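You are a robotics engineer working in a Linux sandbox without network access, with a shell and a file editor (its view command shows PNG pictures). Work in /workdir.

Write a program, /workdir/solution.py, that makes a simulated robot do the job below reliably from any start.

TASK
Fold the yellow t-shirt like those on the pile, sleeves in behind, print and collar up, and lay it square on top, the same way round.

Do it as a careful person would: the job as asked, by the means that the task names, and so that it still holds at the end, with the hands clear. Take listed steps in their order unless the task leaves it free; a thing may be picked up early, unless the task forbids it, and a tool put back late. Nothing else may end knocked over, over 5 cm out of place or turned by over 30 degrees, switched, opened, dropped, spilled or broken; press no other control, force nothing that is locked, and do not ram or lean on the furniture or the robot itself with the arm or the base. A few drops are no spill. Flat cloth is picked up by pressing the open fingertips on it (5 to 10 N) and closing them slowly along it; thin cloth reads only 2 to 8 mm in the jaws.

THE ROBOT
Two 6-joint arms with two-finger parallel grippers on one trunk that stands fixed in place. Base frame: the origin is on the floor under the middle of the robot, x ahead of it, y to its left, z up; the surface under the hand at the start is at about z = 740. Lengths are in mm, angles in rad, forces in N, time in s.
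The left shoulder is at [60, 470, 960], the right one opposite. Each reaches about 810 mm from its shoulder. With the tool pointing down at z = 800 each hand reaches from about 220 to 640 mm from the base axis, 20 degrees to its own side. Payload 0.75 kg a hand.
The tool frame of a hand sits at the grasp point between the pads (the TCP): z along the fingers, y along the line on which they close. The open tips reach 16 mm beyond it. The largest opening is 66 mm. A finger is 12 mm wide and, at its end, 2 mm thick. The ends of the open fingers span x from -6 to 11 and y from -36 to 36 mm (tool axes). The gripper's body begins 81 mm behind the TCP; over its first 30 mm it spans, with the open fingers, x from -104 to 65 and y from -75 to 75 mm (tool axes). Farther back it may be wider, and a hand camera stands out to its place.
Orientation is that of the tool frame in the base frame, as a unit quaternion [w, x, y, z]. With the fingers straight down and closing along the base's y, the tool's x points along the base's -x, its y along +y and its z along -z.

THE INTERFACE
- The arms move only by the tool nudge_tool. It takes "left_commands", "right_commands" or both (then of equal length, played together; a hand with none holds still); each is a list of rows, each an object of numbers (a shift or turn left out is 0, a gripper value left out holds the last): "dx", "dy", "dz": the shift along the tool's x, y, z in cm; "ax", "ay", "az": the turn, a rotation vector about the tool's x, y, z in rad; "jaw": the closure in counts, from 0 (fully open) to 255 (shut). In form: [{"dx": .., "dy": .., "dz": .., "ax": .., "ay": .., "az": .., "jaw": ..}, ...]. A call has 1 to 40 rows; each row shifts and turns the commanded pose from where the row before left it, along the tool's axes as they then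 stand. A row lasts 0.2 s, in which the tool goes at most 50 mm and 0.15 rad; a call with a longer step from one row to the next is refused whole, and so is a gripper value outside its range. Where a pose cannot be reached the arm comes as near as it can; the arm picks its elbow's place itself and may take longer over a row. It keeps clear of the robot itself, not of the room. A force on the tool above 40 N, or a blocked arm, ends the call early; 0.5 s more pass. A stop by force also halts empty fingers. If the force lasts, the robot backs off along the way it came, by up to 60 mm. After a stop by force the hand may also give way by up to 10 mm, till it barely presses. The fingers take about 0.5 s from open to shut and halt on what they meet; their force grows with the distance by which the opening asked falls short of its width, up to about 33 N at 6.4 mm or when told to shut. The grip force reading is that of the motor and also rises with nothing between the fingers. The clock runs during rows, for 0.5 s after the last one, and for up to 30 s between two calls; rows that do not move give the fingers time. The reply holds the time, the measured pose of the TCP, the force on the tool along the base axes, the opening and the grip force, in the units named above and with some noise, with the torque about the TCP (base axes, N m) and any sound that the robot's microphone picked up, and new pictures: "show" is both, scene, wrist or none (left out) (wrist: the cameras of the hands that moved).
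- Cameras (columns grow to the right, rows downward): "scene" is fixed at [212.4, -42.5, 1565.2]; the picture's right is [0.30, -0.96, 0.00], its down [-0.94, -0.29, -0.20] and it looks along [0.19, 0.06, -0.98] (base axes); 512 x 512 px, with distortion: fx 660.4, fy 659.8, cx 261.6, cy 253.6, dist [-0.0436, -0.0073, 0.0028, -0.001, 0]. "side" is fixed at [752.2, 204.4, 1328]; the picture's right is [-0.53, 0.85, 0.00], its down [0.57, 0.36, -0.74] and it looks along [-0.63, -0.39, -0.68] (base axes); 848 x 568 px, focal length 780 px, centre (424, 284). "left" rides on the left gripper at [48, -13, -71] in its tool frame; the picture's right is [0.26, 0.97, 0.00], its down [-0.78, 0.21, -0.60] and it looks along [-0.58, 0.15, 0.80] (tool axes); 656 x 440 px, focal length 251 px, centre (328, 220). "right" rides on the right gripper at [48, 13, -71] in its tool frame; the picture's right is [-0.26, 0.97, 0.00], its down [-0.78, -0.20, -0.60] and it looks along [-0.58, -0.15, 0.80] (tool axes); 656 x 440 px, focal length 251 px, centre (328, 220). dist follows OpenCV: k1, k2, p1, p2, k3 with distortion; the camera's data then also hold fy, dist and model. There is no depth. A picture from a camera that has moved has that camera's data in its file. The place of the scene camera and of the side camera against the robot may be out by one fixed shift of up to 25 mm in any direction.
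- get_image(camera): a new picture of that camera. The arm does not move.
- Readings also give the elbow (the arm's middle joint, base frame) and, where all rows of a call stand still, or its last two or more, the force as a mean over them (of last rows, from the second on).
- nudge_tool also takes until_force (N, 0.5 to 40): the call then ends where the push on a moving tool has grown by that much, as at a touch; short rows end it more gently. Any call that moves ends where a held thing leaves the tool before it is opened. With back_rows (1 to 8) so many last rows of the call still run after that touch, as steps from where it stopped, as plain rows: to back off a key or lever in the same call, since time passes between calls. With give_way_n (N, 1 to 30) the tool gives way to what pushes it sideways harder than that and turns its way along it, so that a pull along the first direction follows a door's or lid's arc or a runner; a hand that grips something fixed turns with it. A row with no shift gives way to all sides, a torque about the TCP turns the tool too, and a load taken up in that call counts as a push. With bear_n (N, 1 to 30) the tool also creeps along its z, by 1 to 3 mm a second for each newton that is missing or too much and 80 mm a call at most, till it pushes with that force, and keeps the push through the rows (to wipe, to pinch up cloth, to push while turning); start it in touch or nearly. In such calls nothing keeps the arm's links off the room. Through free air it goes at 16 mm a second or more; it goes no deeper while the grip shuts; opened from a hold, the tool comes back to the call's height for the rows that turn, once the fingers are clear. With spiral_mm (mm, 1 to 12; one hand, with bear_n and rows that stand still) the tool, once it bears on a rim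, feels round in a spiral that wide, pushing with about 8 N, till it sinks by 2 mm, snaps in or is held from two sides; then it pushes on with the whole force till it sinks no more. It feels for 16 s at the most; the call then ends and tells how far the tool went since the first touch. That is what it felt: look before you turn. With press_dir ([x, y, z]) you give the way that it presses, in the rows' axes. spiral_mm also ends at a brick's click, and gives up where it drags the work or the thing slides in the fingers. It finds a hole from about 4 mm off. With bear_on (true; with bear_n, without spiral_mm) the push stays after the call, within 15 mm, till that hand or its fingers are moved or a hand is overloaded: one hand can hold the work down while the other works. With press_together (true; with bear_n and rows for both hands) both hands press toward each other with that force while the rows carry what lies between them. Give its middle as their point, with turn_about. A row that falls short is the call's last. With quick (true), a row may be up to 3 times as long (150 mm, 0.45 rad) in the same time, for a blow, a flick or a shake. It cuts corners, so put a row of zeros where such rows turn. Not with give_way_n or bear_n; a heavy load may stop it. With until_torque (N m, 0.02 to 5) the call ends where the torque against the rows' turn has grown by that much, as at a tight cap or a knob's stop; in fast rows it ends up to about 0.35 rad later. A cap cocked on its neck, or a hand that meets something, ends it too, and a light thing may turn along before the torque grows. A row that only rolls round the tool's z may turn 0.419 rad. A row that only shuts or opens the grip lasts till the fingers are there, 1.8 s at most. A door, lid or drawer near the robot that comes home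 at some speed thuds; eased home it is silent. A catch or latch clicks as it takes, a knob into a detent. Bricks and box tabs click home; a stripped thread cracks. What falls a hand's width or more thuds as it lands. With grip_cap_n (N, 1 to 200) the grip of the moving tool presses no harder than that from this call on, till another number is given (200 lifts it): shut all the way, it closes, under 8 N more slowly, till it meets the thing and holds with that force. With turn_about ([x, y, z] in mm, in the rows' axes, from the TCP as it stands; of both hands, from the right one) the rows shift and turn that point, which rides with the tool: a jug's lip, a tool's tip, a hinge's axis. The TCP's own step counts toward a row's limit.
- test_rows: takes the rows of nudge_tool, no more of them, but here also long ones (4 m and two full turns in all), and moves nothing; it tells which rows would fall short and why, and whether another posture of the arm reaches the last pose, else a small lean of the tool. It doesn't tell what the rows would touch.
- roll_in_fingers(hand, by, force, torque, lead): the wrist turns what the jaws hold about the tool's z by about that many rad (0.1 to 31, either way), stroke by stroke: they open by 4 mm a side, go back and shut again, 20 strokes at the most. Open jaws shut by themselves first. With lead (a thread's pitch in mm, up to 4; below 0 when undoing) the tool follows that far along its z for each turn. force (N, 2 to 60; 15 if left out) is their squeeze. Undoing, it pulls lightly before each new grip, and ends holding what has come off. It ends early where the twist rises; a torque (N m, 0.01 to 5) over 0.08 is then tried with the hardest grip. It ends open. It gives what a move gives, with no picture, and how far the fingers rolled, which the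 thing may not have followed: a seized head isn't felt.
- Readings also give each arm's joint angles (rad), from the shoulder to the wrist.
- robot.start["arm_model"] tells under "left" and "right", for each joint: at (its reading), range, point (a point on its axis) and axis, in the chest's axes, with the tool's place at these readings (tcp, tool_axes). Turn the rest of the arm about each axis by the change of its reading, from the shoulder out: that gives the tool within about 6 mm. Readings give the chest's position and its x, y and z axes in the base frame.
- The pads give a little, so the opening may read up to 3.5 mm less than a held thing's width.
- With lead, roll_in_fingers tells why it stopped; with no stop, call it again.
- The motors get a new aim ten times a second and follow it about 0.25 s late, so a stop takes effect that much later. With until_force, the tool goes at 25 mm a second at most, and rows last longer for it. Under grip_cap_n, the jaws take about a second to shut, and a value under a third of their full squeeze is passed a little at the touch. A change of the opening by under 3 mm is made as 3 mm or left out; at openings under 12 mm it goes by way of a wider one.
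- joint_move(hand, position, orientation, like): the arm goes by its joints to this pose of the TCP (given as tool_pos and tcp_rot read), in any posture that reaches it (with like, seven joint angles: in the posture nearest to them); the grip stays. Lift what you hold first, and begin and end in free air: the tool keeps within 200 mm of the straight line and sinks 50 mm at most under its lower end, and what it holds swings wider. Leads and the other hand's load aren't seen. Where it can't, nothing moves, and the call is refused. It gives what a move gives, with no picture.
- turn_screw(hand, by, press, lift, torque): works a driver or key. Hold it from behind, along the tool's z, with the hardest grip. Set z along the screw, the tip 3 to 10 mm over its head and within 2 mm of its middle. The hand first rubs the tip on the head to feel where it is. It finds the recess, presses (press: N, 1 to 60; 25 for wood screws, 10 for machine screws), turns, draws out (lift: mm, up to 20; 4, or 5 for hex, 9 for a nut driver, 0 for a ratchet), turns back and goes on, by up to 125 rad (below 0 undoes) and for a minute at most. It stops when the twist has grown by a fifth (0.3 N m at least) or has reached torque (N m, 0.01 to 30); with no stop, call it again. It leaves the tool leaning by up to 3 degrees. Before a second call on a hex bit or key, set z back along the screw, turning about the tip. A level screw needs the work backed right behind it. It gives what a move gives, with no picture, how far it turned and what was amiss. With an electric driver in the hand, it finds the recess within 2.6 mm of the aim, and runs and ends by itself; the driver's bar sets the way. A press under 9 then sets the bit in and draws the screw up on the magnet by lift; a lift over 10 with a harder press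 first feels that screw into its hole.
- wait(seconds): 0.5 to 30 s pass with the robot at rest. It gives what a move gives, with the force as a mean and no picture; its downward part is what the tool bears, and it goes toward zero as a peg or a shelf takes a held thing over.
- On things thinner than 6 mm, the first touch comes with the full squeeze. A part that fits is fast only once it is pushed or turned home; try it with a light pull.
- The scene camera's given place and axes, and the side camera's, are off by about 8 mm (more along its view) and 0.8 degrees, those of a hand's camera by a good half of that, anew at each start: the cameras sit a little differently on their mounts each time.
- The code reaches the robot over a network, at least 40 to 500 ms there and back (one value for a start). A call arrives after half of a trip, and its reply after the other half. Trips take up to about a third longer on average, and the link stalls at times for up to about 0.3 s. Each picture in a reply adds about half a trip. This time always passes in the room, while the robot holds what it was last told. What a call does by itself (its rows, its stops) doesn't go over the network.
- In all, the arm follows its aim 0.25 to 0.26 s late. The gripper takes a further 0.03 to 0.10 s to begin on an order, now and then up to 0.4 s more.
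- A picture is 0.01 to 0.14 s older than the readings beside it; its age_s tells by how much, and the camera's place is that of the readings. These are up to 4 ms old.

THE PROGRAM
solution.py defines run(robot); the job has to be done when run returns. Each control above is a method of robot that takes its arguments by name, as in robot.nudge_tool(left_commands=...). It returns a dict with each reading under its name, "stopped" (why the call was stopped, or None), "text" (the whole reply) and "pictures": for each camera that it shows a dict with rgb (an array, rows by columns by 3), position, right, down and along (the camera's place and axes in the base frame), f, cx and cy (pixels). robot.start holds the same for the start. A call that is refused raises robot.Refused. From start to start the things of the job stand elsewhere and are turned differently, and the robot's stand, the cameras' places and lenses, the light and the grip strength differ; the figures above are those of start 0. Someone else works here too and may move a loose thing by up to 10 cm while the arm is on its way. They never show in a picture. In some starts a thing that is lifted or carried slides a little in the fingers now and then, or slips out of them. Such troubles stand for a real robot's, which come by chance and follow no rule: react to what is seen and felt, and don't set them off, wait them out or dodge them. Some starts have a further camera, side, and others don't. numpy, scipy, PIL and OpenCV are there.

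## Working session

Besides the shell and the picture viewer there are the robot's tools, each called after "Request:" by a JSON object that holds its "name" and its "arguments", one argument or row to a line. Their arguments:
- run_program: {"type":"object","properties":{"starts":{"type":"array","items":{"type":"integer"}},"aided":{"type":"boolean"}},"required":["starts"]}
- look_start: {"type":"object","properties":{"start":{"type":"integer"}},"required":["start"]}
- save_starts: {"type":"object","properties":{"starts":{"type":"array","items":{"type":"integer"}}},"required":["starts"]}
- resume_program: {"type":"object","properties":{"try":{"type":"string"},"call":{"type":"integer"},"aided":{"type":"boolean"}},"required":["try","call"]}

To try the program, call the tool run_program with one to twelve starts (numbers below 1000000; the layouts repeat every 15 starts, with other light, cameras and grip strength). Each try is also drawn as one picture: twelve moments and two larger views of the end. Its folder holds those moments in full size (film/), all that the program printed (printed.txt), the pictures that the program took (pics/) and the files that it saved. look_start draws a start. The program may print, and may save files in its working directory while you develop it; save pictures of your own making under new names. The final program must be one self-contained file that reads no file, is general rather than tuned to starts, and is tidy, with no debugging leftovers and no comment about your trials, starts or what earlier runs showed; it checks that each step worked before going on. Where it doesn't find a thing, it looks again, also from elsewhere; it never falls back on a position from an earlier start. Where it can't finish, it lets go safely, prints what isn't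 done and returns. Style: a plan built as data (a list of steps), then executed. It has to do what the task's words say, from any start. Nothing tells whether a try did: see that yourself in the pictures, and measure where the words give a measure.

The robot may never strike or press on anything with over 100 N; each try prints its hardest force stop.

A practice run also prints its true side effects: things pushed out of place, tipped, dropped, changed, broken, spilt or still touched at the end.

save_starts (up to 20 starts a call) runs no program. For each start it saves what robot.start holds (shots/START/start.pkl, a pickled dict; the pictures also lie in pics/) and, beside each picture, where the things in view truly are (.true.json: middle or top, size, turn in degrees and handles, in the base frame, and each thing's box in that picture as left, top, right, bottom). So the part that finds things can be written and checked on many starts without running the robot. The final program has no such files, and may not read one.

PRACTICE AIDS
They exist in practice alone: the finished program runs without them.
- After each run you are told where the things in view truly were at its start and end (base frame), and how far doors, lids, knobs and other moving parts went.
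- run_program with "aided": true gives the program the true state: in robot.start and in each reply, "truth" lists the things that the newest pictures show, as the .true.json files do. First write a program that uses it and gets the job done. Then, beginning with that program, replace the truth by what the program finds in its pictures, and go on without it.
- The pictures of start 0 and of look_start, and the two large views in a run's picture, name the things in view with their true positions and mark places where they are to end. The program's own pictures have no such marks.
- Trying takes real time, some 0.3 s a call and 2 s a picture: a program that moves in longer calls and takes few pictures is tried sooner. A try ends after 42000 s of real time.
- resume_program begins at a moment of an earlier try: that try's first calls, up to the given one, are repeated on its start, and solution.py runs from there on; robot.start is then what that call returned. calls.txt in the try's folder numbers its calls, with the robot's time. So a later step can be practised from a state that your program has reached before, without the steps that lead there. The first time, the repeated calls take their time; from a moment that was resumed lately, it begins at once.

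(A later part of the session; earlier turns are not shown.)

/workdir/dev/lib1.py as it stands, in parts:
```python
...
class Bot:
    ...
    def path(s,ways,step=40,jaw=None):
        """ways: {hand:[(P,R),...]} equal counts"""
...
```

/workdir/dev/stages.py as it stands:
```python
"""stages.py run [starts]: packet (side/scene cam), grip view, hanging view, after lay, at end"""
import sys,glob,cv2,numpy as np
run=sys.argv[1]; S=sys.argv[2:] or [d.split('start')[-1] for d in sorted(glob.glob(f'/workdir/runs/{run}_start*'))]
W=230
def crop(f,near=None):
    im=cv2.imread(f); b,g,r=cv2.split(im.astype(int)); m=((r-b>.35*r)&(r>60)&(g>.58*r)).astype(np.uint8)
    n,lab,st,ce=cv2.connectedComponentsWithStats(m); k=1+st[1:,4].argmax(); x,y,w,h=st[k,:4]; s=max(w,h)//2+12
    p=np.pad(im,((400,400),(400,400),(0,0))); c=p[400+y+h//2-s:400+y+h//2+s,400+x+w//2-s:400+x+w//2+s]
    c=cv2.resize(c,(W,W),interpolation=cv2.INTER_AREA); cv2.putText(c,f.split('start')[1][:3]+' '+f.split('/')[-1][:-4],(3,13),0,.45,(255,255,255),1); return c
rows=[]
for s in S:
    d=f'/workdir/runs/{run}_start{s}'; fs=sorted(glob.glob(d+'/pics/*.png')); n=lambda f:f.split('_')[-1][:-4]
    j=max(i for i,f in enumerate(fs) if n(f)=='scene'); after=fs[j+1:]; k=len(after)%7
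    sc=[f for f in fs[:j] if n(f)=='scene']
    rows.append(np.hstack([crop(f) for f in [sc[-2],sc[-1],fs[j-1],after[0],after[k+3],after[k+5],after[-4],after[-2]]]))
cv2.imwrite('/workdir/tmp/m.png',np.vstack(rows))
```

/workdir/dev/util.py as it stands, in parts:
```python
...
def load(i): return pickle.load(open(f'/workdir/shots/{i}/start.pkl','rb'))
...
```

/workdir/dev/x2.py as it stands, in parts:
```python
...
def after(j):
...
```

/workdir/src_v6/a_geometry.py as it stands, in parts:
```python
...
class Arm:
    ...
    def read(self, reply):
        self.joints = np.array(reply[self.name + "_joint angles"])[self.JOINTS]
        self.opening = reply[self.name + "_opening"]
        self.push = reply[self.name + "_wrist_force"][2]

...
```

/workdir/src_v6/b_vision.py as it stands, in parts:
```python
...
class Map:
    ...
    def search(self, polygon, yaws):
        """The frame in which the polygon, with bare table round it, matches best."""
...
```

Request:
{"name": "run_program", "arguments": {
  "starts": [570,571,572,573,575,576,577,578,579,580]
}}

```text
start 570: the program ran to its end; ended at 491 s after 333 calls; force stops 0; side effects: none; picture: runs/058_start570/film.png
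truly, at the start (base frame, mm): yellow t-shirt middle [450.0, 47.0, 742.0], its own corners (two of the hem, then the upper outer ends) [[217.0, -118.0, 742.0], [220.0, 215.0, 742.0], [567.0, 298.0, 743.0], [563.0, -207.0, 743.0]], the middle of its top edge [653.0, 45.0, 742.0], 100% lying open; folded yellow t-shirt middle [393.0, -441.0, 792.0], turned -79.0 degrees; folded yellow t-shirt middle [405.0, -435.0, 771.0], turned -78.0 degrees; folded yellow t-shirt middle [398.0, -431.0, 750.0], turned -81.0 degrees
truly, at the end (base frame, mm): yellow t-shirt middle [389.0, -448.0, 816.0], its own corners (two of the hem, then the upper outer ends) [[482.0, -399.0, 807.0], [473.0, -496.0, 806.0], [424.0, -418.0, 817.0], [418.0, -491.0, 821.0]], the middle of its top edge [500.0, -434.0, 816.0], 28% lying open; folded yellow t-shirt middle [393.0, -441.0, 792.0], turned -79.0 degrees; folded yellow t-shirt middle [405.0, -435.0, 771.0], turned -78.0 degrees; folded yellow t-shirt middle [398.0, -431.0, 750.0], turned -81.0 degrees

start 571: the program ran to its end; ended at 468 s after 338 calls; force stops 0; side effects: none; picture: runs/058_start571/film.png
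truly, at the start (base frame, mm): yellow t-shirt middle [427.0, -38.0, 742.0], its own corners (two of the hem, then the upper outer ends) [[200.0, -210.0, 742.0], [192.0, 123.0, 742.0], [536.0, 217.0, 743.0], [548.0, -288.0, 743.0]], the middle of its top edge [630.0, -33.0, 742.0], 100% lying open; folded yellow t-shirt middle [373.0, -454.0, 792.0], turned -113.0 degrees; folded yellow t-shirt middle [380.0, -459.0, 771.0], turned -112.0 degrees; folded yellow t-shirt middle [376.0, -449.0, 750.0], turned -114.0 degrees
truly, at the end (base frame, mm): yellow t-shirt middle [364.0, -432.0, 816.0], its own corners (two of the hem, then the upper outer ends) [[472.0, -430.0, 810.0], [419.0, -513.0, 806.0], [392.0, -402.0, 819.0], [365.0, -476.0, 825.0]], the middle of its top edge [469.0, -473.0, 808.0], 28% lying open; folded yellow t-shirt middle [373.0, -454.0, 792.0], turned -113.0 degrees; folded yellow t-shirt middle [380.0, -459.0, 771.0], turned -112.0 degrees; folded yellow t-shirt middle [376.0, -449.0, 750.0], turned -114.0 degrees

start 572: the program ran to its end; ended at 514 s after 336 calls; force stops 0; side effects: none; picture: runs/058_start572/film.png
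truly, at the start (base frame, mm): yellow t-shirt middle [441.0, -34.0, 742.0], its own corners (two of the hem, then the upper outer ends) [[199.0, -184.0, 742.0], [221.0, 148.0, 742.0], [573.0, 210.0, 743.0], [538.0, -293.0, 743.0]], the middle of its top edge [643.0, -47.0, 742.0], 100% lying open; folded yellow t-shirt middle [368.0, -488.0, 792.0], turned -88.0 degrees; folded yellow t-shirt middle [380.0, -488.0, 771.0], turned -87.0 degrees; folded yellow t-shirt middle [373.0, -484.0, 750.0], turned -89.0 degrees
truly, at the end (base frame, mm): yellow t-shirt middle [361.0, -488.0, 816.0], its own corners (two of the hem, then the upper outer ends) [[477.0, -420.0, 806.0], [472.0, -529.0, 810.0], [397.0, -455.0, 828.0], [378.0, -533.0, 812.0]], the middle of its top edge [467.0, -498.0, 812.0], 27% lying open; folded yellow t-shirt middle [367.0, -488.0, 792.0], turned -88.0 degrees; folded yellow t-shirt middle [380.0, -488.0, 771.0], turned -87.0 degrees; folded yellow t-shirt middle [373.0, -484.0, 750.0], turned -89.0 degrees

start 573: the program ran to its end; ended at 489 s after 329 calls; force stops 0; side effects: none; picture: runs/058_start573/film.png
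truly, at the start (base frame, mm): yellow t-shirt middle [462.0, 154.0, 742.0], its own corners (two of the hem, then the upper outer ends) [[279.0, -65.0, 742.0], [196.0, 257.0, 742.0], [510.0, 426.0, 743.0], [636.0, -62.0, 743.0]], the middle of its top edge [658.0, 204.0, 742.0], 100% lying open; folded yellow t-shirt middle [412.0, -341.0, 792.0], turned -100.0 degrees; folded yellow t-shirt middle [421.0, -351.0, 771.0], turned -99.0 degrees; folded yellow t-shirt middle [416.0, -345.0, 750.0], turned -101.0 degrees
truly, at the end (base frame, mm): yellow t-shirt middle [390.0, -331.0, 814.0], its own corners (two of the hem, then the upper outer ends) [[493.0, -324.0, 808.0], [493.0, -374.0, 809.0], [419.0, -307.0, 818.0], [408.0, -373.0, 812.0]], the middle of its top edge [498.0, -340.0, 810.0], 28% lying open; folded yellow t-shirt middle [412.0, -341.0, 792.0], turned -100.0 degrees; folded yellow t-shirt middle [421.0, -351.0, 771.0], turned -99.0 degrees; folded yellow t-shirt middle [416.0, -345.0, 750.0], turned -101.0 degrees

start 575: the program ran to its end; ended at 732 s after 499 calls; force stops 0; side effects: none; picture: runs/058_start575/film.png
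truly, at the start (base frame, mm): yellow t-shirt middle [414.0, -38.0, 742.0], its own corners (two of the hem, then the upper outer ends) [[180.0, -201.0, 742.0], [185.0, 132.0, 742.0], [533.0, 212.0, 743.0], [525.0, -292.0, 743.0]], the middle of its top edge [617.0, -42.0, 742.0], 100% lying open; folded yellow t-shirt middle [323.0, -476.0, 792.0], turned -89.0 degrees; folded yellow t-shirt middle [336.0, -476.0, 771.0], turned -88.0 degrees; folded yellow t-shirt middle [328.0, -472.0, 750.0], turned -90.0 degrees
truly, at the end (base frame, mm): yellow t-shirt middle [322.0, -511.0, 813.0], its own corners (two of the hem, then the upper outer ends) [[365.0, -441.0, 804.0], [364.0, -521.0, 808.0], [379.0, -490.0, 820.0], [376.0, -527.0, 810.0]], the middle of its top edge [428.0, -573.0, 806.0], 28% lying open; folded yellow t-shirt middle [323.0, -476.0, 792.0], turned -89.0 degrees; folded yellow t-shirt middle [336.0, -476.0, 771.0], turned -88.0 degrees; folded yellow t-shirt middle [328.0, -472.0, 750.0], turned -90.0 degrees
Gave up: the step's check keeps failing. Not done: leave it neat, with no ridge or crease.

start 576: the program ran to its end; ended at 587 s after 337 calls; force stops 0; side effects: none; picture: runs/058_start576/film.png
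truly, at the start (base frame, mm): yellow t-shirt middle [427.0, -68.0, 742.0], its own corners (two of the hem, then the upper outer ends) [[196.0, -235.0, 742.0], [195.0, 98.0, 742.0], [542.0, 184.0, 743.0], [542.0, -320.0, 743.0]], the middle of its top edge [630.0, -68.0, 742.0], 100% lying open; folded yellow t-shirt middle [437.0, -528.0, 792.0], turned -115.0 degrees; folded yellow t-shirt middle [443.0, -531.0, 771.0], turned -114.0 degrees; folded yellow t-shirt middle [440.0, -522.0, 750.0], turned -117.0 degrees
truly, at the end (base frame, mm): yellow t-shirt middle [420.0, -519.0, 815.0], its own corners (two of the hem, then the upper outer ends) [[505.0, -557.0, 818.0], [470.0, -604.0, 815.0], [465.0, -506.0, 825.0], [425.0, -569.0, 812.0]], the middle of its top edge [513.0, -568.0, 806.0], 28% lying open; folded yellow t-shirt middle [436.0, -528.0, 792.0], turned -115.0 degrees; folded yellow t-shirt middle [443.0, -531.0, 771.0], turned -114.0 degrees; folded yellow t-shirt middle [440.0, -522.0, 750.0], turned -117.0 degrees

start 577: the program ran to its end; ended at 491 s after 338 calls; force stops 0; side effects: none; picture: runs/058_start577/film.png
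truly, at the start (base frame, mm): yellow t-shirt middle [436.0, 70.0, 742.0], its own corners (two of the hem, then the upper outer ends) [[205.0, -97.0, 742.0], [204.0, 236.0, 742.0], [550.0, 323.0, 743.0], [552.0, -182.0, 743.0]], the middle of its top edge [639.0, 70.0, 742.0], 100% lying open; folded yellow t-shirt middle [334.0, -373.0, 792.0], turned -111.0 degrees; folded yellow t-shirt middle [342.0, -379.0, 771.0], turned -110.0 degrees; folded yellow t-shirt middle [337.0, -370.0, 750.0], turned -113.0 degrees
truly, at the end (base frame, mm): yellow t-shirt middle [322.0, -369.0, 814.0], its own corners (two of the hem, then the upper outer ends) [[451.0, -321.0, 809.0], [372.0, -475.0, 804.0], [368.0, -341.0, 819.0], [337.0, -419.0, 814.0]], the middle of its top edge [429.0, -408.0, 804.0], 30% lying open; folded yellow t-shirt middle [334.0, -373.0, 792.0], turned -111.0 degrees; folded yellow t-shirt middle [342.0, -379.0, 771.0], turned -110.0 degrees; folded yellow t-shirt middle [337.0, -370.0, 750.0], turned -113.0 degrees

start 578: the program ran to its end; ended at 470 s after 337 calls; force stops 0; side effects: none; picture: runs/058_start578/film.png
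truly, at the start (base frame, mm): yellow t-shirt middle [439.0, 106.0, 742.0], its own corners (two of the hem, then the upper outer ends) [[205.0, -57.0, 742.0], [211.0, 276.0, 742.0], [558.0, 356.0, 743.0], [549.0, -148.0, 743.0]], the middle of its top edge [642.0, 102.0, 742.0], 100% lying open; folded yellow t-shirt middle [466.0, -332.0, 792.0], turned -69.0 degrees; folded yellow t-shirt middle [476.0, -333.0, 771.0], turned -68.0 degrees; folded yellow t-shirt middle [469.0, -328.0, 750.0], turned -70.0 degrees
truly, at the end (base frame, mm): yellow t-shirt middle [456.0, -337.0, 816.0], its own corners (two of the hem, then the upper outer ends) [[532.0, -261.0, 807.0], [535.0, -373.0, 804.0], [477.0, -284.0, 833.0], [498.0, -371.0, 817.0]], the middle of its top edge [558.0, -294.0, 807.0], 28% lying open; folded yellow t-shirt middle [465.0, -332.0, 792.0], turned -69.0 degrees; folded yellow t-shirt middle [476.0, -333.0, 771.0], turned -68.0 degrees; folded yellow t-shirt middle [469.0, -328.0, 750.0], turned -70.0 degrees

start 579: the program ran to its end; ended at 548 s after 336 calls; force stops 0; side effects: none; picture: runs/058_start579/film.png
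truly, at the start (base frame, mm): yellow t-shirt middle [429.0, 23.0, 742.0], its own corners (two of the hem, then the upper outer ends) [[181.0, -117.0, 742.0], [217.0, 214.0, 742.0], [569.0, 261.0, 742.0], [515.0, -240.0, 743.0]], the middle of its top edge [631.0, 1.0, 742.0], 100% lying open; folded yellow t-shirt middle [339.0, -400.0, 792.0], turned -69.0 degrees; folded yellow t-shirt middle [350.0, -401.0, 771.0], turned -68.0 degrees; folded yellow t-shirt middle [342.0, -396.0, 750.0], turned -70.0 degrees
truly, at the end (base frame, mm): yellow t-shirt middle [329.0, -394.0, 814.0], its own corners (two of the hem, then the upper outer ends) [[404.0, -325.0, 806.0], [441.0, -475.0, 808.0], [340.0, -343.0, 818.0], [369.0, -429.0, 809.0]], the middle of its top edge [424.0, -342.0, 804.0], 29% lying open; folded yellow t-shirt middle [339.0, -400.0, 792.0], turned -69.0 degrees; folded yellow t-shirt middle [350.0, -401.0, 771.0], turned -68.0 degrees; folded yellow t-shirt middle [342.0, -396.0, 750.0], turned -70.0 degrees

start 580: the program ran to its end; ended at 526 s after 334 calls; force stops 0; side effects: none; picture: runs/058_start580/film.png
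truly, at the start (base frame, mm): yellow t-shirt middle [447.0, 139.0, 742.0], its own corners (two of the hem, then the upper outer ends) [[228.0, -43.0, 742.0], [204.0, 289.0, 742.0], [544.0, 399.0, 743.0], [580.0, -104.0, 743.0]], the middle of its top edge [649.0, 154.0, 742.0], 100% lying open; folded yellow t-shirt middle [399.0, -294.0, 792.0], turned -95.0 degrees; folded yellow t-shirt middle [409.0, -300.0, 771.0], turned -94.0 degrees; folded yellow t-shirt middle [403.0, -296.0, 750.0], turned -96.0 degrees
truly, at the end (base frame, mm): yellow t-shirt middle [389.0, -297.0, 815.0], its own corners (two of the hem, then the upper outer ends) [[497.0, -241.0, 804.0], [481.0, -384.0, 809.0], [420.0, -262.0, 832.0], [401.0, -345.0, 813.0]], the middle of its top edge [504.0, -306.0, 812.0], 27% lying open; folded yellow t-shirt middle [399.0, -294.0, 792.0], turned -95.0 degrees; folded yellow t-shirt middle [409.0, -300.0, 771.0], turned -94.0 degrees; folded yellow t-shirt middle [403.0, -296.0, 750.0], turned -96.0 degrees
```

```bash
cd /workdir && OMP_NUM_THREADS=1 python3 dev/judge.py 058
```

```text
570 pile 222x179 shirt u [  2 227] v [-107   95] size 225x202 30:-97..94 110:-101..89 190:-106..80 print 0.99 off [15.  -3.8] turn -5
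571 pile 223x180 shirt u [ -4 220] v [-89 110] size 224x199 30:-89..106 110:-82..110 190:-69..105 print 0.98 off [6.5 9.2] turn 5
572 pile 222x180 shirt u [  5 222] v [-101  104] size 217x205 30:-93..103 110:-100..94 190:-97..89 print 0.99 off [ 5.2 -8.2] turn -6
573 pile 222x180 shirt u [ -8 215] v [-99 103] size 223x202 30:-94..102 110:-89..100 190:-82..86 print 1.01 off [-10.    4.2] turn 4
575 pile 221x180 shirt u [ -2 226] v [-123   96] size 228x219 30:-110..72 110:-121..93 190:-118..80 print 0.76 off [ 15.1 -76.6] turn -23
576 pile 221x179 shirt u [-12 216] v [-100  104] size 228x204 30:-90..102 110:-95..95 190:-95..73 print 0.93 off [5.4 2.9] turn -4
577 pile 222x180 shirt u [ -4 223] v [-107  102] size 227x209 30:-102..99 110:-106..97 190:-97..99 print 1.01 off [ 8.9 -2.6] turn 1
578 pile 222x179 shirt u [  1 222] v [-107   96] size 221x203 30:-97..95 110:-106..92 190:-97..87 print 1.01 off [10.5  2. ] turn -1
579 pile 222x179 shirt u [  0 222] v [-106  110] size 222x216 30:-90..102 110:-92..108 190:-76..104 print 0.96 off [12.9 15.7] turn 6
580 pile 224x182 shirt u [ -3 227] v [-102   93] size 230x195 30:-102..92 110:-100..91 190:-99..84 print 0.95 off [10.1 -5.4] turn -0
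```

View /workdir/tmp/m.png

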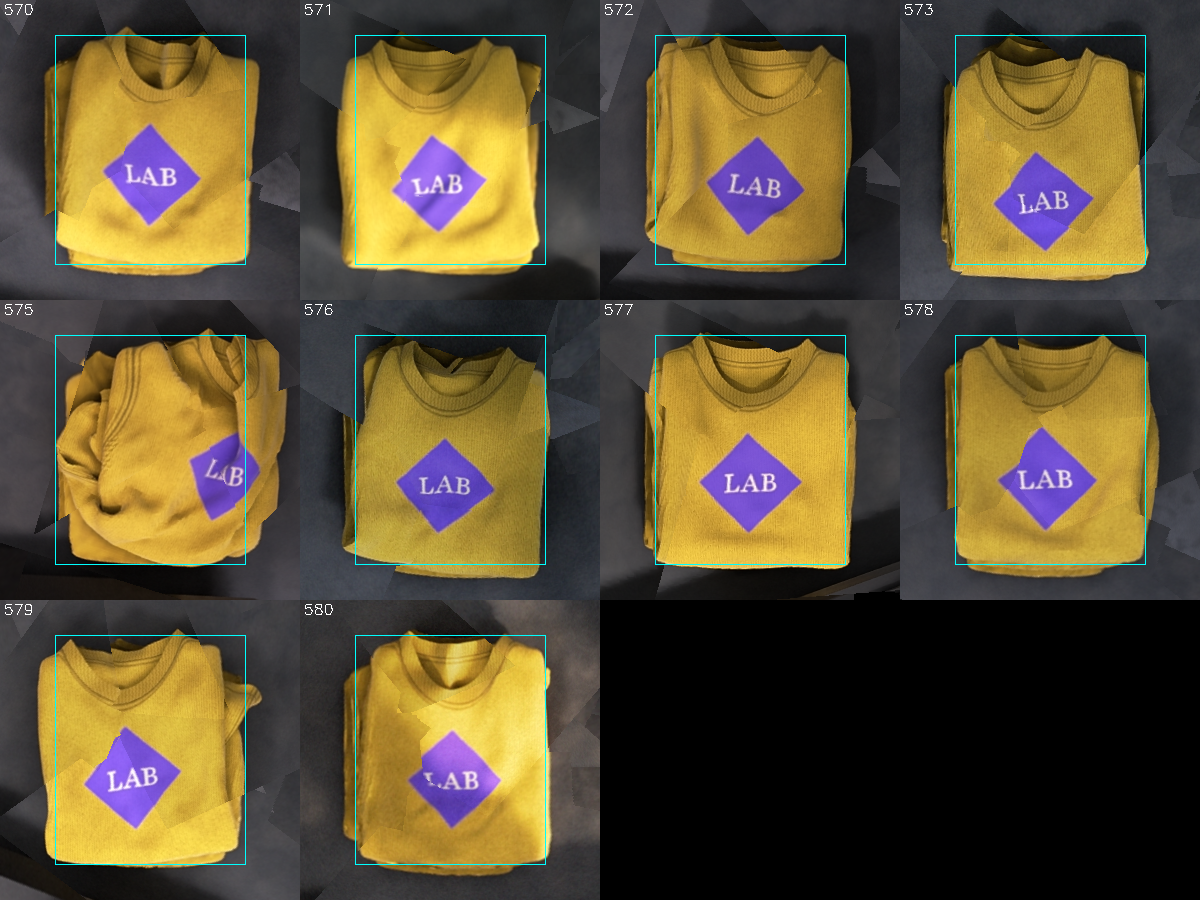

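```bash
cd /workdir && cat > tmp/seq.py <<'EOF'
import sys,glob,cv2,numpy as np
src=open('dev/stages.py').read(); exec(src[src.index('W=230'):src.index('rows=[]')]); W=300
rows=[]
for s in sys.argv[1:]:
    d=glob.glob(f'/workdir/runs/*_start{s}')[0]; fs=sorted(glob.glob(d+'/pics/*.png')); n=lambda f:f.split('_')[-1][:-4]
    j=max(i for i,f in enumerate(fs) if n(f)=='scene'); after=fs[j+1:]; k=len(after)%7; sc=[f for f in fs[:j] if n(f)=='scene']
    ims=[crop(f) for f in [sc[-2],sc[-1],fs[j-1],after[0]]]
    for i in range(k,len(after),7): ims+=[crop(after[i+1]),crop(after[i+5])]
    while len(ims)%6: ims.append(ims[0]*0)
    rows+=[np.hstack(ims[i:i+6]) for i in range(0,len(ims),6)]
cv2.imwrite('/workdir/tmp/m.png',np.vstack(rows))
EOF
python3 tmp/seq.py 575 579
```

```text
(no output)
```

View /workdir/tmp/m.png

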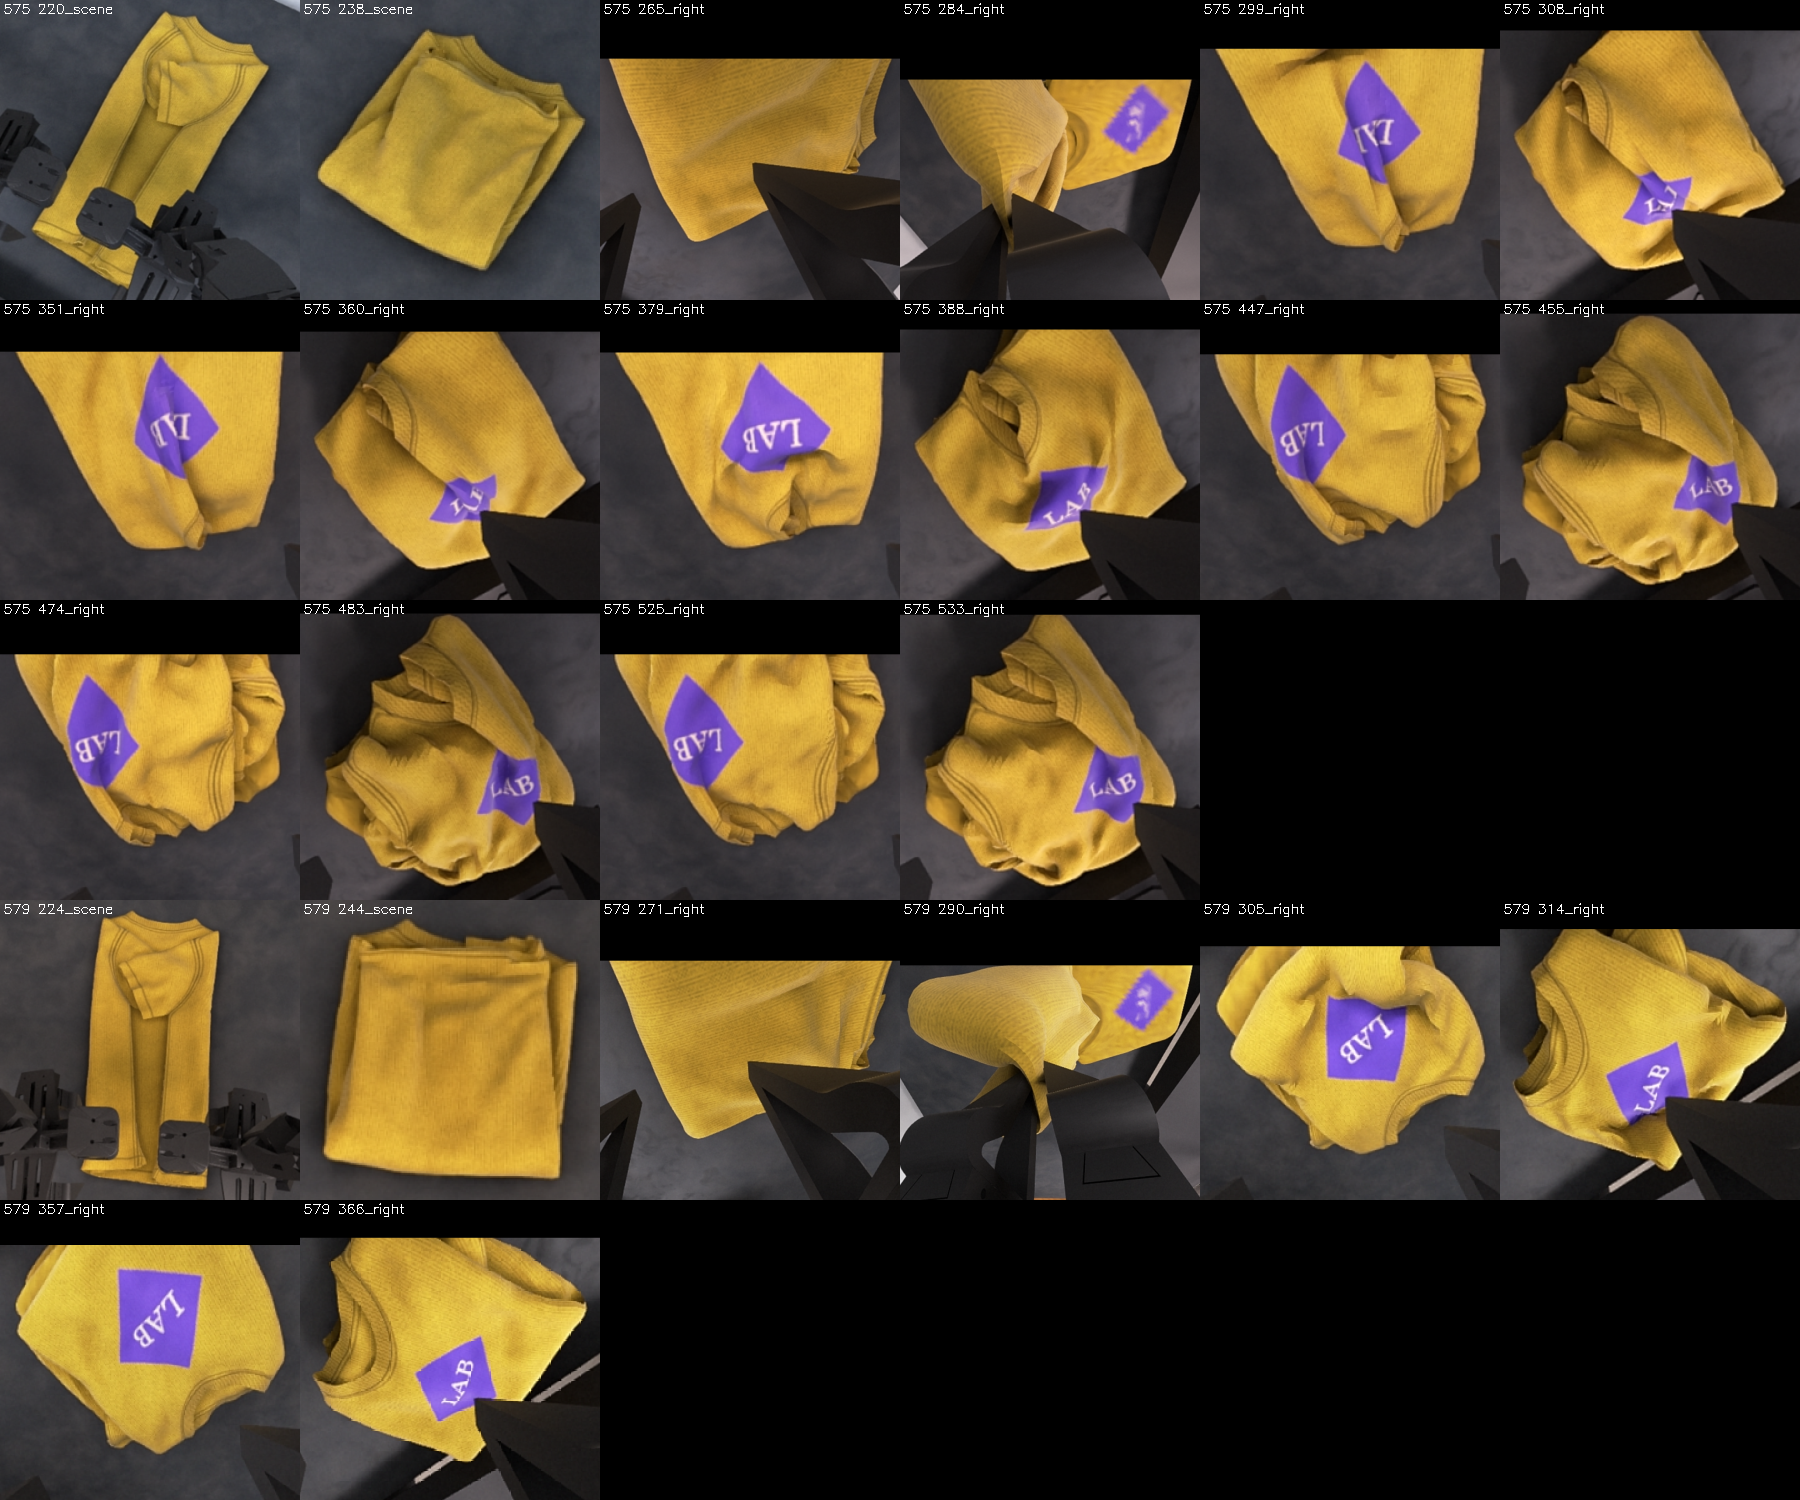

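```bash
cd /workdir && cat > tmp/t4.py <<'EOF'
import glob,re,numpy as np,pickle,os
np.set_printoptions(precision=0,suppress=True,linewidth=220)
R={}
for f in sorted(glob.glob('runs/0[345][0-9]_start*/log.txt')):
    r=f[5:8]
    if r not in('036','039','040','041','042','043','044','053'): continue
    L=open(f).read().split('\n'); n=int(f.split('start')[1].split('/')[0])
    try: i=max(k for k,l in enumerate(L) if l.startswith('STEP end'))
    except: continue
    half=[l for l in L if l.startswith('CHECK half True')]
    if not half: continue
    dims=re.findall(r'\[([^\]]*)\]',half[-1])[-1].split()
    E=L[i:]; j=[k for k,l in enumerate(E) if 'let_go' in l]
    if not j: continue
    E2=[l for l in E[:j[0]] if l.startswith('#')]
    pin=[l for l in E2 if 'pinch' in l][-1]; o=lambda l:float(l.split(' o')[-1]); pos=lambda l:np.array(re.search(r' r \[([^\]]*)\]',l).group(1).split(),float)
    F2=[l for l in E if l.startswith('TRUTH F2')]; en=[l for l in E if l.startswith('TRUTH end')]
    tz=lambda l:int(float(l.split("top_z': ")[1].split(',')[0]))
    C=np.array(eval(en[0].split('} ')[1])) if en else np.zeros((5,3))
    fo=[l for l in E2 if 'follow' in l]; st=[l for l in E2 if 'settle' in l][-1]
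    w=f'tmp/w/{r}_{n}.pkl'; sh=None
    if os.path.exists(w): x=pickle.load(open(w,'rb')); sh=round(x['surveys'][0]['new']['area']/x['old']['area'],2)
    R.setdefault(n%15,[]).append(f"{r}_{n} dims {dims} o {o(pin)} {o(fo[1])} {o(fo[-1])} pin {pos(pin)[:3]-pos(st)[:3]} z{pos(pin)[2]:.0f} endz {pos(fo[-1])[2]:.0f} top {tz(F2[0]) if F2 else 0} {tz(en[0]) if en else 0} hemv {C[:2,1]} hemu {C[:2,0]} neck {C[4,:2]} shown {sh}")
for k in sorted(R):
    print('layout',k); [print('  ',x) for x in R[k]]
EOF
python3 tmp/t4.py
```

```text
layout 0
   039_420 dims ['223.5', '193.6', '2.6'] o 7.0 6.7 6.2 pin [ 27.   9. -15.] z748 endz 813 top 855 844 hemv [ 57. -13.] hemu [226. 233.] neck [229.  12.] shown None
   040_435 dims ['220.8', '190.', '15.'] o 7.2 7.0 6.2 pin [ 24.   6. -17.] z747 endz 813 top 864 851 hemv [ 32. -50.] hemu [188. 204.] neck [217.  -4.] shown None
   041_450 dims ['231.3', '194.9', '20.6'] o 5.3 5.1 5.1 pin [ 25.   8. -21.] z750 endz 813 top 870 854 hemv [  69. -100.] hemu [204. 207.] neck [190.  24.] shown 0.93
   042_465 dims ['226.1', '188.', '-1.2'] o 7.8 7.5 7.2 pin [ 25.   5. -16.] z748 endz 813 top 870 848 hemv [ 49. -43.] hemu [212. 212.] neck [219.   1.] shown 0.91
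   053_540 dims ['219.5', '189.5', '9.'] o 8.9 8.6 8.1 pin [ 27.   6. -20.] z748 endz 813 top 858 840 hemv [ 42. -35.] hemu [216. 209.] neck [217. -14.] shown 0.96
layout 1
   039_421 dims ['217.2', '190.7', '8.8'] o 8.8 8.4 6.4 pin [ 23.   6. -18.] z746 endz 815 top 868 850 hemv [ 47. -83.] hemu [203. 212.] neck [204.   3.] shown None
   040_436 dims ['215.4', '182.4', '9.8'] o 7.3 7.0 7.0 pin [ 25.   6. -17.] z745 endz 816 top 868 880 hemv [ 62. -20.] hemu [190. 188.] neck [196.  15.] shown None
   041_451 dims ['217.6', '186.', '13.9'] o 8.9 8.1 7.3 pin [ 25.   3. -18.] z745 endz 816 top 871 850 hemv [ 29. -31.] hemu [199. 188.] neck [207.  -5.] shown 0.91
   042_466 dims ['224.', '178.8', '-2.7'] o 6.7 6.5 6.1 pin [ 23.   4. -20.] z744 endz 816 top 864 845 hemv [ 53. -22.] hemu [199. 185.] neck [216.  -4.] shown 0.94
   053_541 dims ['230.3', '185.7', '-9.2'] o 7.8 7.0 6.5 pin [ 25.   4. -23.] z744 endz 816 top 866 844 hemv [ 19. -53.] hemu [192. 162.] neck [217. -15.] shown 0.99
layout 2
   039_422 dims ['219.5', '185.', '16.8'] o 8.8 7.5 6.6 pin [ 23.   4. -20.] z748 endz 811 top 860 857 hemv [ 44. -26.] hemu [219. 226.] neck [217.  13.] shown None
   040_437 dims ['223.', '190.9', '5.5'] o 8.3 7.8 7.1 pin [ 22.   3. -17.] z747 endz 813 top 871 849 hemv [ 38. -34.] hemu [206. 191.] neck [215.   9.] shown None
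   042_467 dims ['221.2', '191.1', '13.9'] o 8.2 7.8 7.0 pin [ 21.   3. -15.] z747 endz 812 top 860 844 hemv [ 51. -50.] hemu [198. 206.] neck [204.  10.] shown 0.97
layout 3
   039_423 dims ['222.5', '188.7', '-8.8'] o 7.9 7.7 7.2 pin [ 26.   4. -12.] z750 endz 816 top 857 857 hemv [25. 10.] hemu [234. 170.] neck [200.  -9.] shown None
   040_438 dims ['220.3', '178.4', '3.3'] o 8.4 8.4 7.8 pin [ 24.   6. -16.] z747 endz 818 top 871 848 hemv [ 49. -42.] hemu [201. 199.] neck [203. -11.] shown None
   041_453 dims ['231.1', '190.3', '10.8'] o 7.0 6.7 6.3 pin [ 25.   6. -14.] z748 endz 817 top 859 844 hemv [ 31. -54.] hemu [198. 182.] neck [212. -10.] shown 0.98
   042_468 dims ['223.5', '187.6', '15.7'] o 7.3 7.1 6.2 pin [ 26.   6. -12.] z748 endz 817 top 859 859 hemv [ 37. -87.] hemu [214. 182.] neck [190.  -4.] shown 0.46
layout 4
   039_424 dims ['222.1', '187.2', '9.4'] o 8.3 8.0 7.0 pin [ 25.   4. -16.] z746 endz 813 top 862 852 hemv [ 31. -34.] hemu [225. 224.] neck [207. -24.] shown None
   040_439 dims ['224.1', '191.2', '4.5'] o 8.2 7.5 7.1 pin [ 24.   4. -18.] z746 endz 814 top 860 842 hemv [ 67. -68.] hemu [208. 174.] neck [200.  12.] shown None
   041_454 dims ['226.8', '191.3', '10.6'] o 8.4 8.1 7.3 pin [ 25.   6. -14.] z748 endz 814 top 865 845 hemv [ 71. -56.] hemu [224. 217.] neck [219. -10.] shown 0.95
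   042_469 dims ['231.4', '182.1', '34.1'] o 6.5 5.3 4.9 pin [ 24.   7. -19.] z745 endz 813 top 857 846 hemv [ 45. -50.] hemu [191. 164.] neck [208.  -2.] shown 1.04
   053_544 dims ['221.7', '187.', '5.'] o 8.4 8.1 7.3 pin [ 23.   5. -15.] z747 endz 814 top 860 847 hemv [ 52. -37.] hemu [201. 213.] neck [215.   2.] shown 0.98
layout 5
   039_425 dims ['222.4', '178.7', '2.4'] o 8.4 8.0 7.2 pin [ 25.   5. -19.] z744 endz 813 top 856 855 hemv [22.  5.] hemu [197. 189.] neck [218.   4.] shown None
   040_440 dims ['222.9', '187.5', '20.6'] o 6.9 6.5 6.1 pin [ 26.   5. -20.] z744 endz 812 top 870 867 hemv [ 42. -67.] hemu [212. 175.] neck [197.   2.] shown None
   041_455 dims ['225.2', '190.', '4.3'] o 8.2 8.2 7.5 pin [ 25.   6. -18.] z745 endz 814 top 860 858 hemv [ 32. -93.] hemu [207. 181.] neck [225.   6.] shown 0.59
   042_470 dims ['233.8', '201.8', '-7.1'] o 5.1 5.1 4.8 pin [ 24.   4. -21.] z744 endz 813 top 865 868 hemv [ 38. -53.] hemu [215. 179.] neck [220.   7.] shown 0.75
   053_530 dims ['216.4', '188.7', '0.7'] o 7.7 7.7 7.0 pin [ 22.   5. -19.] z747 endz 812 top 855 857 hemv [ 70. -59.] hemu [203. 186.] neck [220.   8.] shown 0.92
layout 6
   039_426 dims ['225.', '182.9', '2.1'] o 6.2 5.3 4.8 pin [ 25.   6. -18.] z747 endz 812 top 858 852 hemv [ 17. -49.] hemu [208. 228.] neck [231. -12.] shown None
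   040_441 dims ['224.8', '188.7', '10.9'] o 6.7 6.3 5.2 pin [ 24.   6. -18.] z745 endz 816 top 869 867 hemv [  38. -100.] hemu [202. 178.] neck [209.  -7.] shown None
   041_456 dims ['227.1', '184.9', '15.1'] o 7.3 6.9 6.5 pin [ 25.   7. -17.] z745 endz 814 top 868 854 hemv [ 23. -33.] hemu [197. 208.] neck [208.  -5.] shown 0.95
   042_471 dims ['223.1', '186.2', '8.2'] o 7.3 6.6 6.6 pin [ 25.   5. -22.] z746 endz 814 top 856 849 hemv [ 27. -61.] hemu [204. 161.] neck [215.   1.] shown 0.95
layout 7
   039_427 dims ['216.2', '180.7', '0.6'] o 8.2 8.0 7.1 pin [ 25.   6. -15.] z748 endz 812 top 863 850 hemv [ 58. -16.] hemu [238. 228.] neck [213.  -1.] shown None
   040_442 dims ['219.4', '189.8', '9.8'] o 9.0 8.6 8.2 pin [ 25.   6. -17.] z747 endz 816 top 876 849 hemv [ 48. -65.] hemu [191. 182.] neck [199.  11.] shown None
   041_457 dims ['228.4', '181.6', '2.4'] o 6.7 6.7 6.2 pin [ 24.   4. -17.] z749 endz 813 top 863 844 hemv [ 53. -29.] hemu [202. 203.] neck [223.  13.] shown 0.92
   053_547 dims ['221.4', '186.1', '-5.'] o 9.2 9.2 8.6 pin [ 24.   3. -16.] z747 endz 816 top 858 850 hemv [ 30. -45.] hemu [200. 185.] neck [206.  -3.] shown 0.98
layout 8
   039_428 dims ['228.6', '191.5', '16.3'] o 6.6 6.6 4.8 pin [ 27.   5. -19.] z747 endz 812 top 849 848 hemv [ 58. -50.] hemu [226. 212.] neck [210.  -5.] shown None
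   040_443 dims ['227.9', '190.8', '2.1'] o 6.5 6.5 5.4 pin [ 26.   7. -18.] z748 endz 814 top 860 859 hemv [ 35. -86.] hemu [190. 168.] neck [220.  21.] shown None
   041_458 dims ['224.6', '182.8', '9.'] o 6.8 6.4 5.3 pin [ 24.   6. -16.] z748 endz 814 top 868 844 hemv [ 28. -65.] hemu [202. 172.] neck [196.  -1.] shown 0.95
   042_473 dims ['222.4', '186.7', '10.9'] o 6.6 6.4 6.2 pin [ 26.   3. -15.] z748 endz 814 top 861 849 hemv [ 43. -29.] hemu [221. 189.] neck [219.  -7.] shown 0.97
   053_548 dims ['227.9', '189.7', '21.5'] o 6.2 5.2 5.2 pin [ 24.   4. -18.] z746 endz 814 top 866 855 hemv [ 38. -88.] hemu [212. 187.] neck [213.   1.] shown 0.62
layout 9
   039_429 dims ['218.4', '190.3', '11.8'] o 8.8 8.2 8.0 pin [ 22.   2. -19.] z747 endz 814 top 866 863 hemv [ 32. -71.] hemu [225. 224.] neck [201.  -6.] shown None
   040_444 dims ['221.6', '189.3', '9.6'] o 7.4 7.4 7.0 pin [ 24.   2. -17.] z748 endz 812 top 859 853 hemv [ 48. -66.] hemu [194. 180.] neck [199. -14.] shown None
   041_459 dims ['227.7', '188.9', '8.4'] o 7.4 7.3 6.6 pin [ 22.   4. -18.] z747 endz 812 top 865 851 hemv [ 69. -57.] hemu [197. 191.] neck [217.   2.] shown 0.99
   042_474 dims ['225.6', '184.9', '10.3'] o 7.6 7.1 7.1 pin [ 21.   5. -18.] z746 endz 813 top 867 848 hemv [ 48. -34.] hemu [207. 172.] neck [212.  -7.] shown 0.94
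   053_549 dims ['220.5', '189.5', '9.7'] o 7.9 7.9 7.2 pin [ 21.   7. -18.] z747 endz 812 top 859 846 hemv [ 56. -57.] hemu [201. 206.] neck [210.   8.] shown 0.94
layout 10
   039_430 dims ['223.8', '184.7', '15.6'] o 6.7 6.5 6.1 pin [ 24.   5. -23.] z746 endz 813 top 866 858 hemv [ 55. -34.] hemu [233. 238.] neck [225. -13.] shown None
   040_445 dims ['214.7', '190.4', '14.7'] o 9.0 8.6 7.5 pin [ 25.   5. -15.] z748 endz 812 top 865 856 hemv [ 57. -42.] hemu [208. 216.] neck [214.   5.] shown None
   042_475 dims ['225.', '182.5', '6.7'] o 7.1 7.1 6.8 pin [ 25.   4. -16.] z749 endz 814 top 867 847 hemv [ 41. -18.] hemu [209. 210.] neck [233.  13.] shown 0.98
   053_535 dims ['220.4', '189.6', '15.1'] o 8.4 8.4 6.9 pin [ 23.   5. -17.] z748 endz 813 top 862 845 hemv [ 47. -29.] hemu [222. 224.] neck [226.   1.] shown 1.0
layout 11
   039_431 dims ['216.', '189.8', '9.4'] o 6.8 6.5 6.1 pin [ 24.   2. -17.] z747 endz 814 top 857 846 hemv [ 75. -17.] hemu [225. 228.] neck [215.  16.] shown None
   040_446 dims ['230.4', '192.', '14.1'] o 6.9 6.7 6.0 pin [ 24.   5. -16.] z746 endz 813 top 876 848 hemv [ 49. -49.] hemu [192. 191.] neck [207.   5.] shown None
   042_476 dims ['222.8', '187.2', '12.3'] o 7.5 7.2 7.0 pin [ 24.   4. -14.] z748 endz 813 top 858 851 hemv [ 54. -73.] hemu [195. 187.] neck [211.   4.] shown 0.91
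   053_551 dims ['222.3', '186.', '13.4'] o 8.8 8.6 7.8 pin [ 21.   3. -15.] z747 endz 814 top 862 860 hemv [ 29. -43.] hemu [202. 181.] neck [209.   9.] shown 0.97
layout 12
   041_462 dims ['222.7', '188.5', '20.'] o 8.1 7.2 7.0 pin [ 23.   5. -18.] z745 endz 813 top 862 854 hemv [ 43. -82.] hemu [208. 188.] neck [220.  10.] shown 0.94
   053_492 dims ['229.9', '194.6', '10.4'] o 7.0 6.3 5.9 pin [ 21.   5. -22.] z744 endz 812 top 865 847 hemv [ 43. -18.] hemu [191. 188.] neck [215.  -1.] shown 0.97
   053_537 dims ['226.6', '185.8', '15.'] o 7.2 7.2 6.4 pin [ 23.   2. -17.] z746 endz 813 top 863 846 hemv [ 30. -73.] hemu [184. 196.] neck [216.   5.] shown 0.93
layout 13
   041_463 dims ['221.3', '182.9', '10.6'] o 8.5 8.5 7.8 pin [ 25.   7. -22.] z746 endz 813 top 869 843 hemv [ 38. -21.] hemu [214. 203.] neck [222.  10.] shown 1.06
   053_553 dims ['220.1', '188.9', '12.8'] o 7.6 7.6 6.8 pin [ 24.   5. -20.] z747 endz 814 top 861 846 hemv [ 45. -42.] hemu [215. 195.] neck [222.  -1.] shown 0.99
layout 14
   041_464 dims ['222.', '188.6', '14.5'] o 7.3 6.0 5.2 pin [ 22.   5. -17.] z746 endz 813 top 867 850 hemv [ 85. -93.] hemu [208. 192.] neck [209. -13.] shown 0.91
   042_479 dims ['220.4', '186.', '12.6'] o 8.2 8.0 7.0 pin [ 25.   6. -17.] z748 endz 814 top 868 841 hemv [ 27. -41.] hemu [208. 180.] neck [219.   1.] shown 0.97
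```

```bash
cd /workdir; ls -t dev | head -70 | tr '\n' ' '; echo; grep -n "scoop\|'sc'\|regrip" dev/*.py | cut -c1-260 | tail -50; ls runs | sed 's/_start.*//' | uniq -c | tr '\n' ' '
```

```text
x8.py mku.py dark.py x7.py warp.py laid.py hv.py x6.py rep.py stages.py x5.py chk.py judge.py pk.py reg.py bite.py hang.py obl.py v42.py tri.py v40.py turn.py fake.py v39.py fakel.py eye.py x4.py mkl.py hem.py v35.py flap.py v34.py over.py slip.py grip.py sheet.py v33.py v32.py cor.py n2.py v31.py n1.py off.py x3.py seq.py mks.py air.py fin.py v27.py x2.py r.sh x1.py mkres.py v18.py halfstat.py near.py v16.py row.py e13.py common.py e12.py e11.py harness.py e10.py e9.py dumped.py fem2.py fem.py k2.py k1.py 
dev/e12.py:1:KEYS='pos twist h hsweep fout scoop fdip ltilt d f fsweep'.split()
dev/e12.py:60:    grab(b,'F',P.polygon(),P.frame,lambda F:{R:Grip(F.world((0,0)),F.yaw,v['fout'],66,v['fdip'],-90,0,v['scoop'])},749,sideways=False)
dev/e13.py:3:    grab(b,'F',P.polygon(),P.frame,lambda F:{R:Grip(F.world((0,0)),F.yaw,v['fout'],66,v['fdip'],-90,0,v['scoop'])},749,sideways=False)
dev/e13.py:26:    k,b,P,pile,top=restore(robot); v=dict(fout=6,fdip=10,scoop=22,d=25,o=25,stay=1,rise=0); v.update(SET.get('all',{})); v.update(SET.get(k,{})); log(k,v)
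dev/e3.py:2:   8:('scoop',55,False),11:('scoop',55,True),12:('scoop',35,True),13:('scoop',65,True),7:('edge',8,60),0:('edge',15,40)}
dev/e3.py:11:    elif v[0]=='scoop':
dev/e3.py:13:        goals={h:scoop_pose(S(U,190,790),S.yaw,hd,t0,w),'right':pose('right',S(U-30,-20,800),50) if v[2] else ([380,-380,980],down())}
dev/e3.py:15:        goals={h:scoop_pose(S(U,190,734),S.yaw,hd,t0,w)}
dev/e3.py:18:        b.go({h:scoop_pose(S(U,135,734),S.yaw,hd,t0,w)},step=8,tag='in'); b.snap('left','side')
dev/e3.py:19:        b.play({h:[(*scoop_pose(S(U,135,736),S.yaw,hd,t0,x),J(x)) for x in (20,10,0,0)]},'close')
dev/e3.py:24:        b.go({h:scoop_pose(S(U,169+w/2-5,790),S.yaw,hd,t0,w),'right':([380,-380,980],down())},jaw=J(w),tag='above')
dev/e3.py:25:        P,R=scoop_pose(S(U,169+w/2-5,730),S.yaw,hd,t0,w)
dev/lib0.py:93:def scoop_pose(tip,yaw,heading,tilt,w):
dev/v16.py:1:VARIANTS={7:{},12:dict(slip=('foldB','right',6)),13:dict(slip=('foldA','left',7)),4:dict(beyond=0),5:dict(beyond=0),6:dict(beyond=30,push=8),8:dict(beyond=30,push=8),3:dict(side=1),9:dict(side=1),10:dict(side=1,scoop=10),11:dict(beyond=0,d=10,sag=
dev/v16.py:11:    self.grab({'right':Grip(P.frame.world((u,-P.width/2)),P.frame.yaw+90,6,OPEN,10,0,scoop=V.get('scoop',22))},CLOTH+6.5,at_corner=False)
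dev/v39.py:7:    self.grab({'right':Grip(packet.frame.world((0,-7)),packet.frame.yaw,6,OPEN,10,-90,scoop=24)},CLOTH+6.5,at_corner=False)
dev/x1.py:6:    self.grab({'right':Grip(packet.frame.world((0,V.get('v',0))),packet.frame.yaw,6,OPEN,10,-90,scoop=V.get('scoop',24))},CLOTH+6.5,at_corner=False)
dev/x2.py:6:    self.grab({'right':Grip(packet.frame.world((0,V.get('v',0))),packet.frame.yaw,6,V.get('op',OPEN),10,-90,scoop=V.get('scoop',V.get('op',OPEN)/2-7))},CLOTH+6.5,at_corner=False)
dev/x4.py:6:    self.grab({'right':Grip(packet.frame.world((0,-7)),packet.frame.yaw,6,OPEN,10,-90,scoop=24)},CLOTH+6.5,at_corner=False)
      1 002       3 003      10 004       8 005      11 006       6 007      12 008       3 009       3 010       1 011      12 012      12 013      12 014       1 015      12 016       1 017      12 018       1 019       1 020       1 021       1 022       1 023       1 024       1 025       1 026      12 027       1 028       1 029       1 030      12 031      12 032      12 033      12 034      12 035      12 036       1 037       1 038      12 039      12 040      12 041      12 042      12 043      12 044      12 045       1 046       1 047      12 048       1 049       1 050       1 051       1 052      12 053       1 054       1 055       1 056      12 057      10 058 
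```

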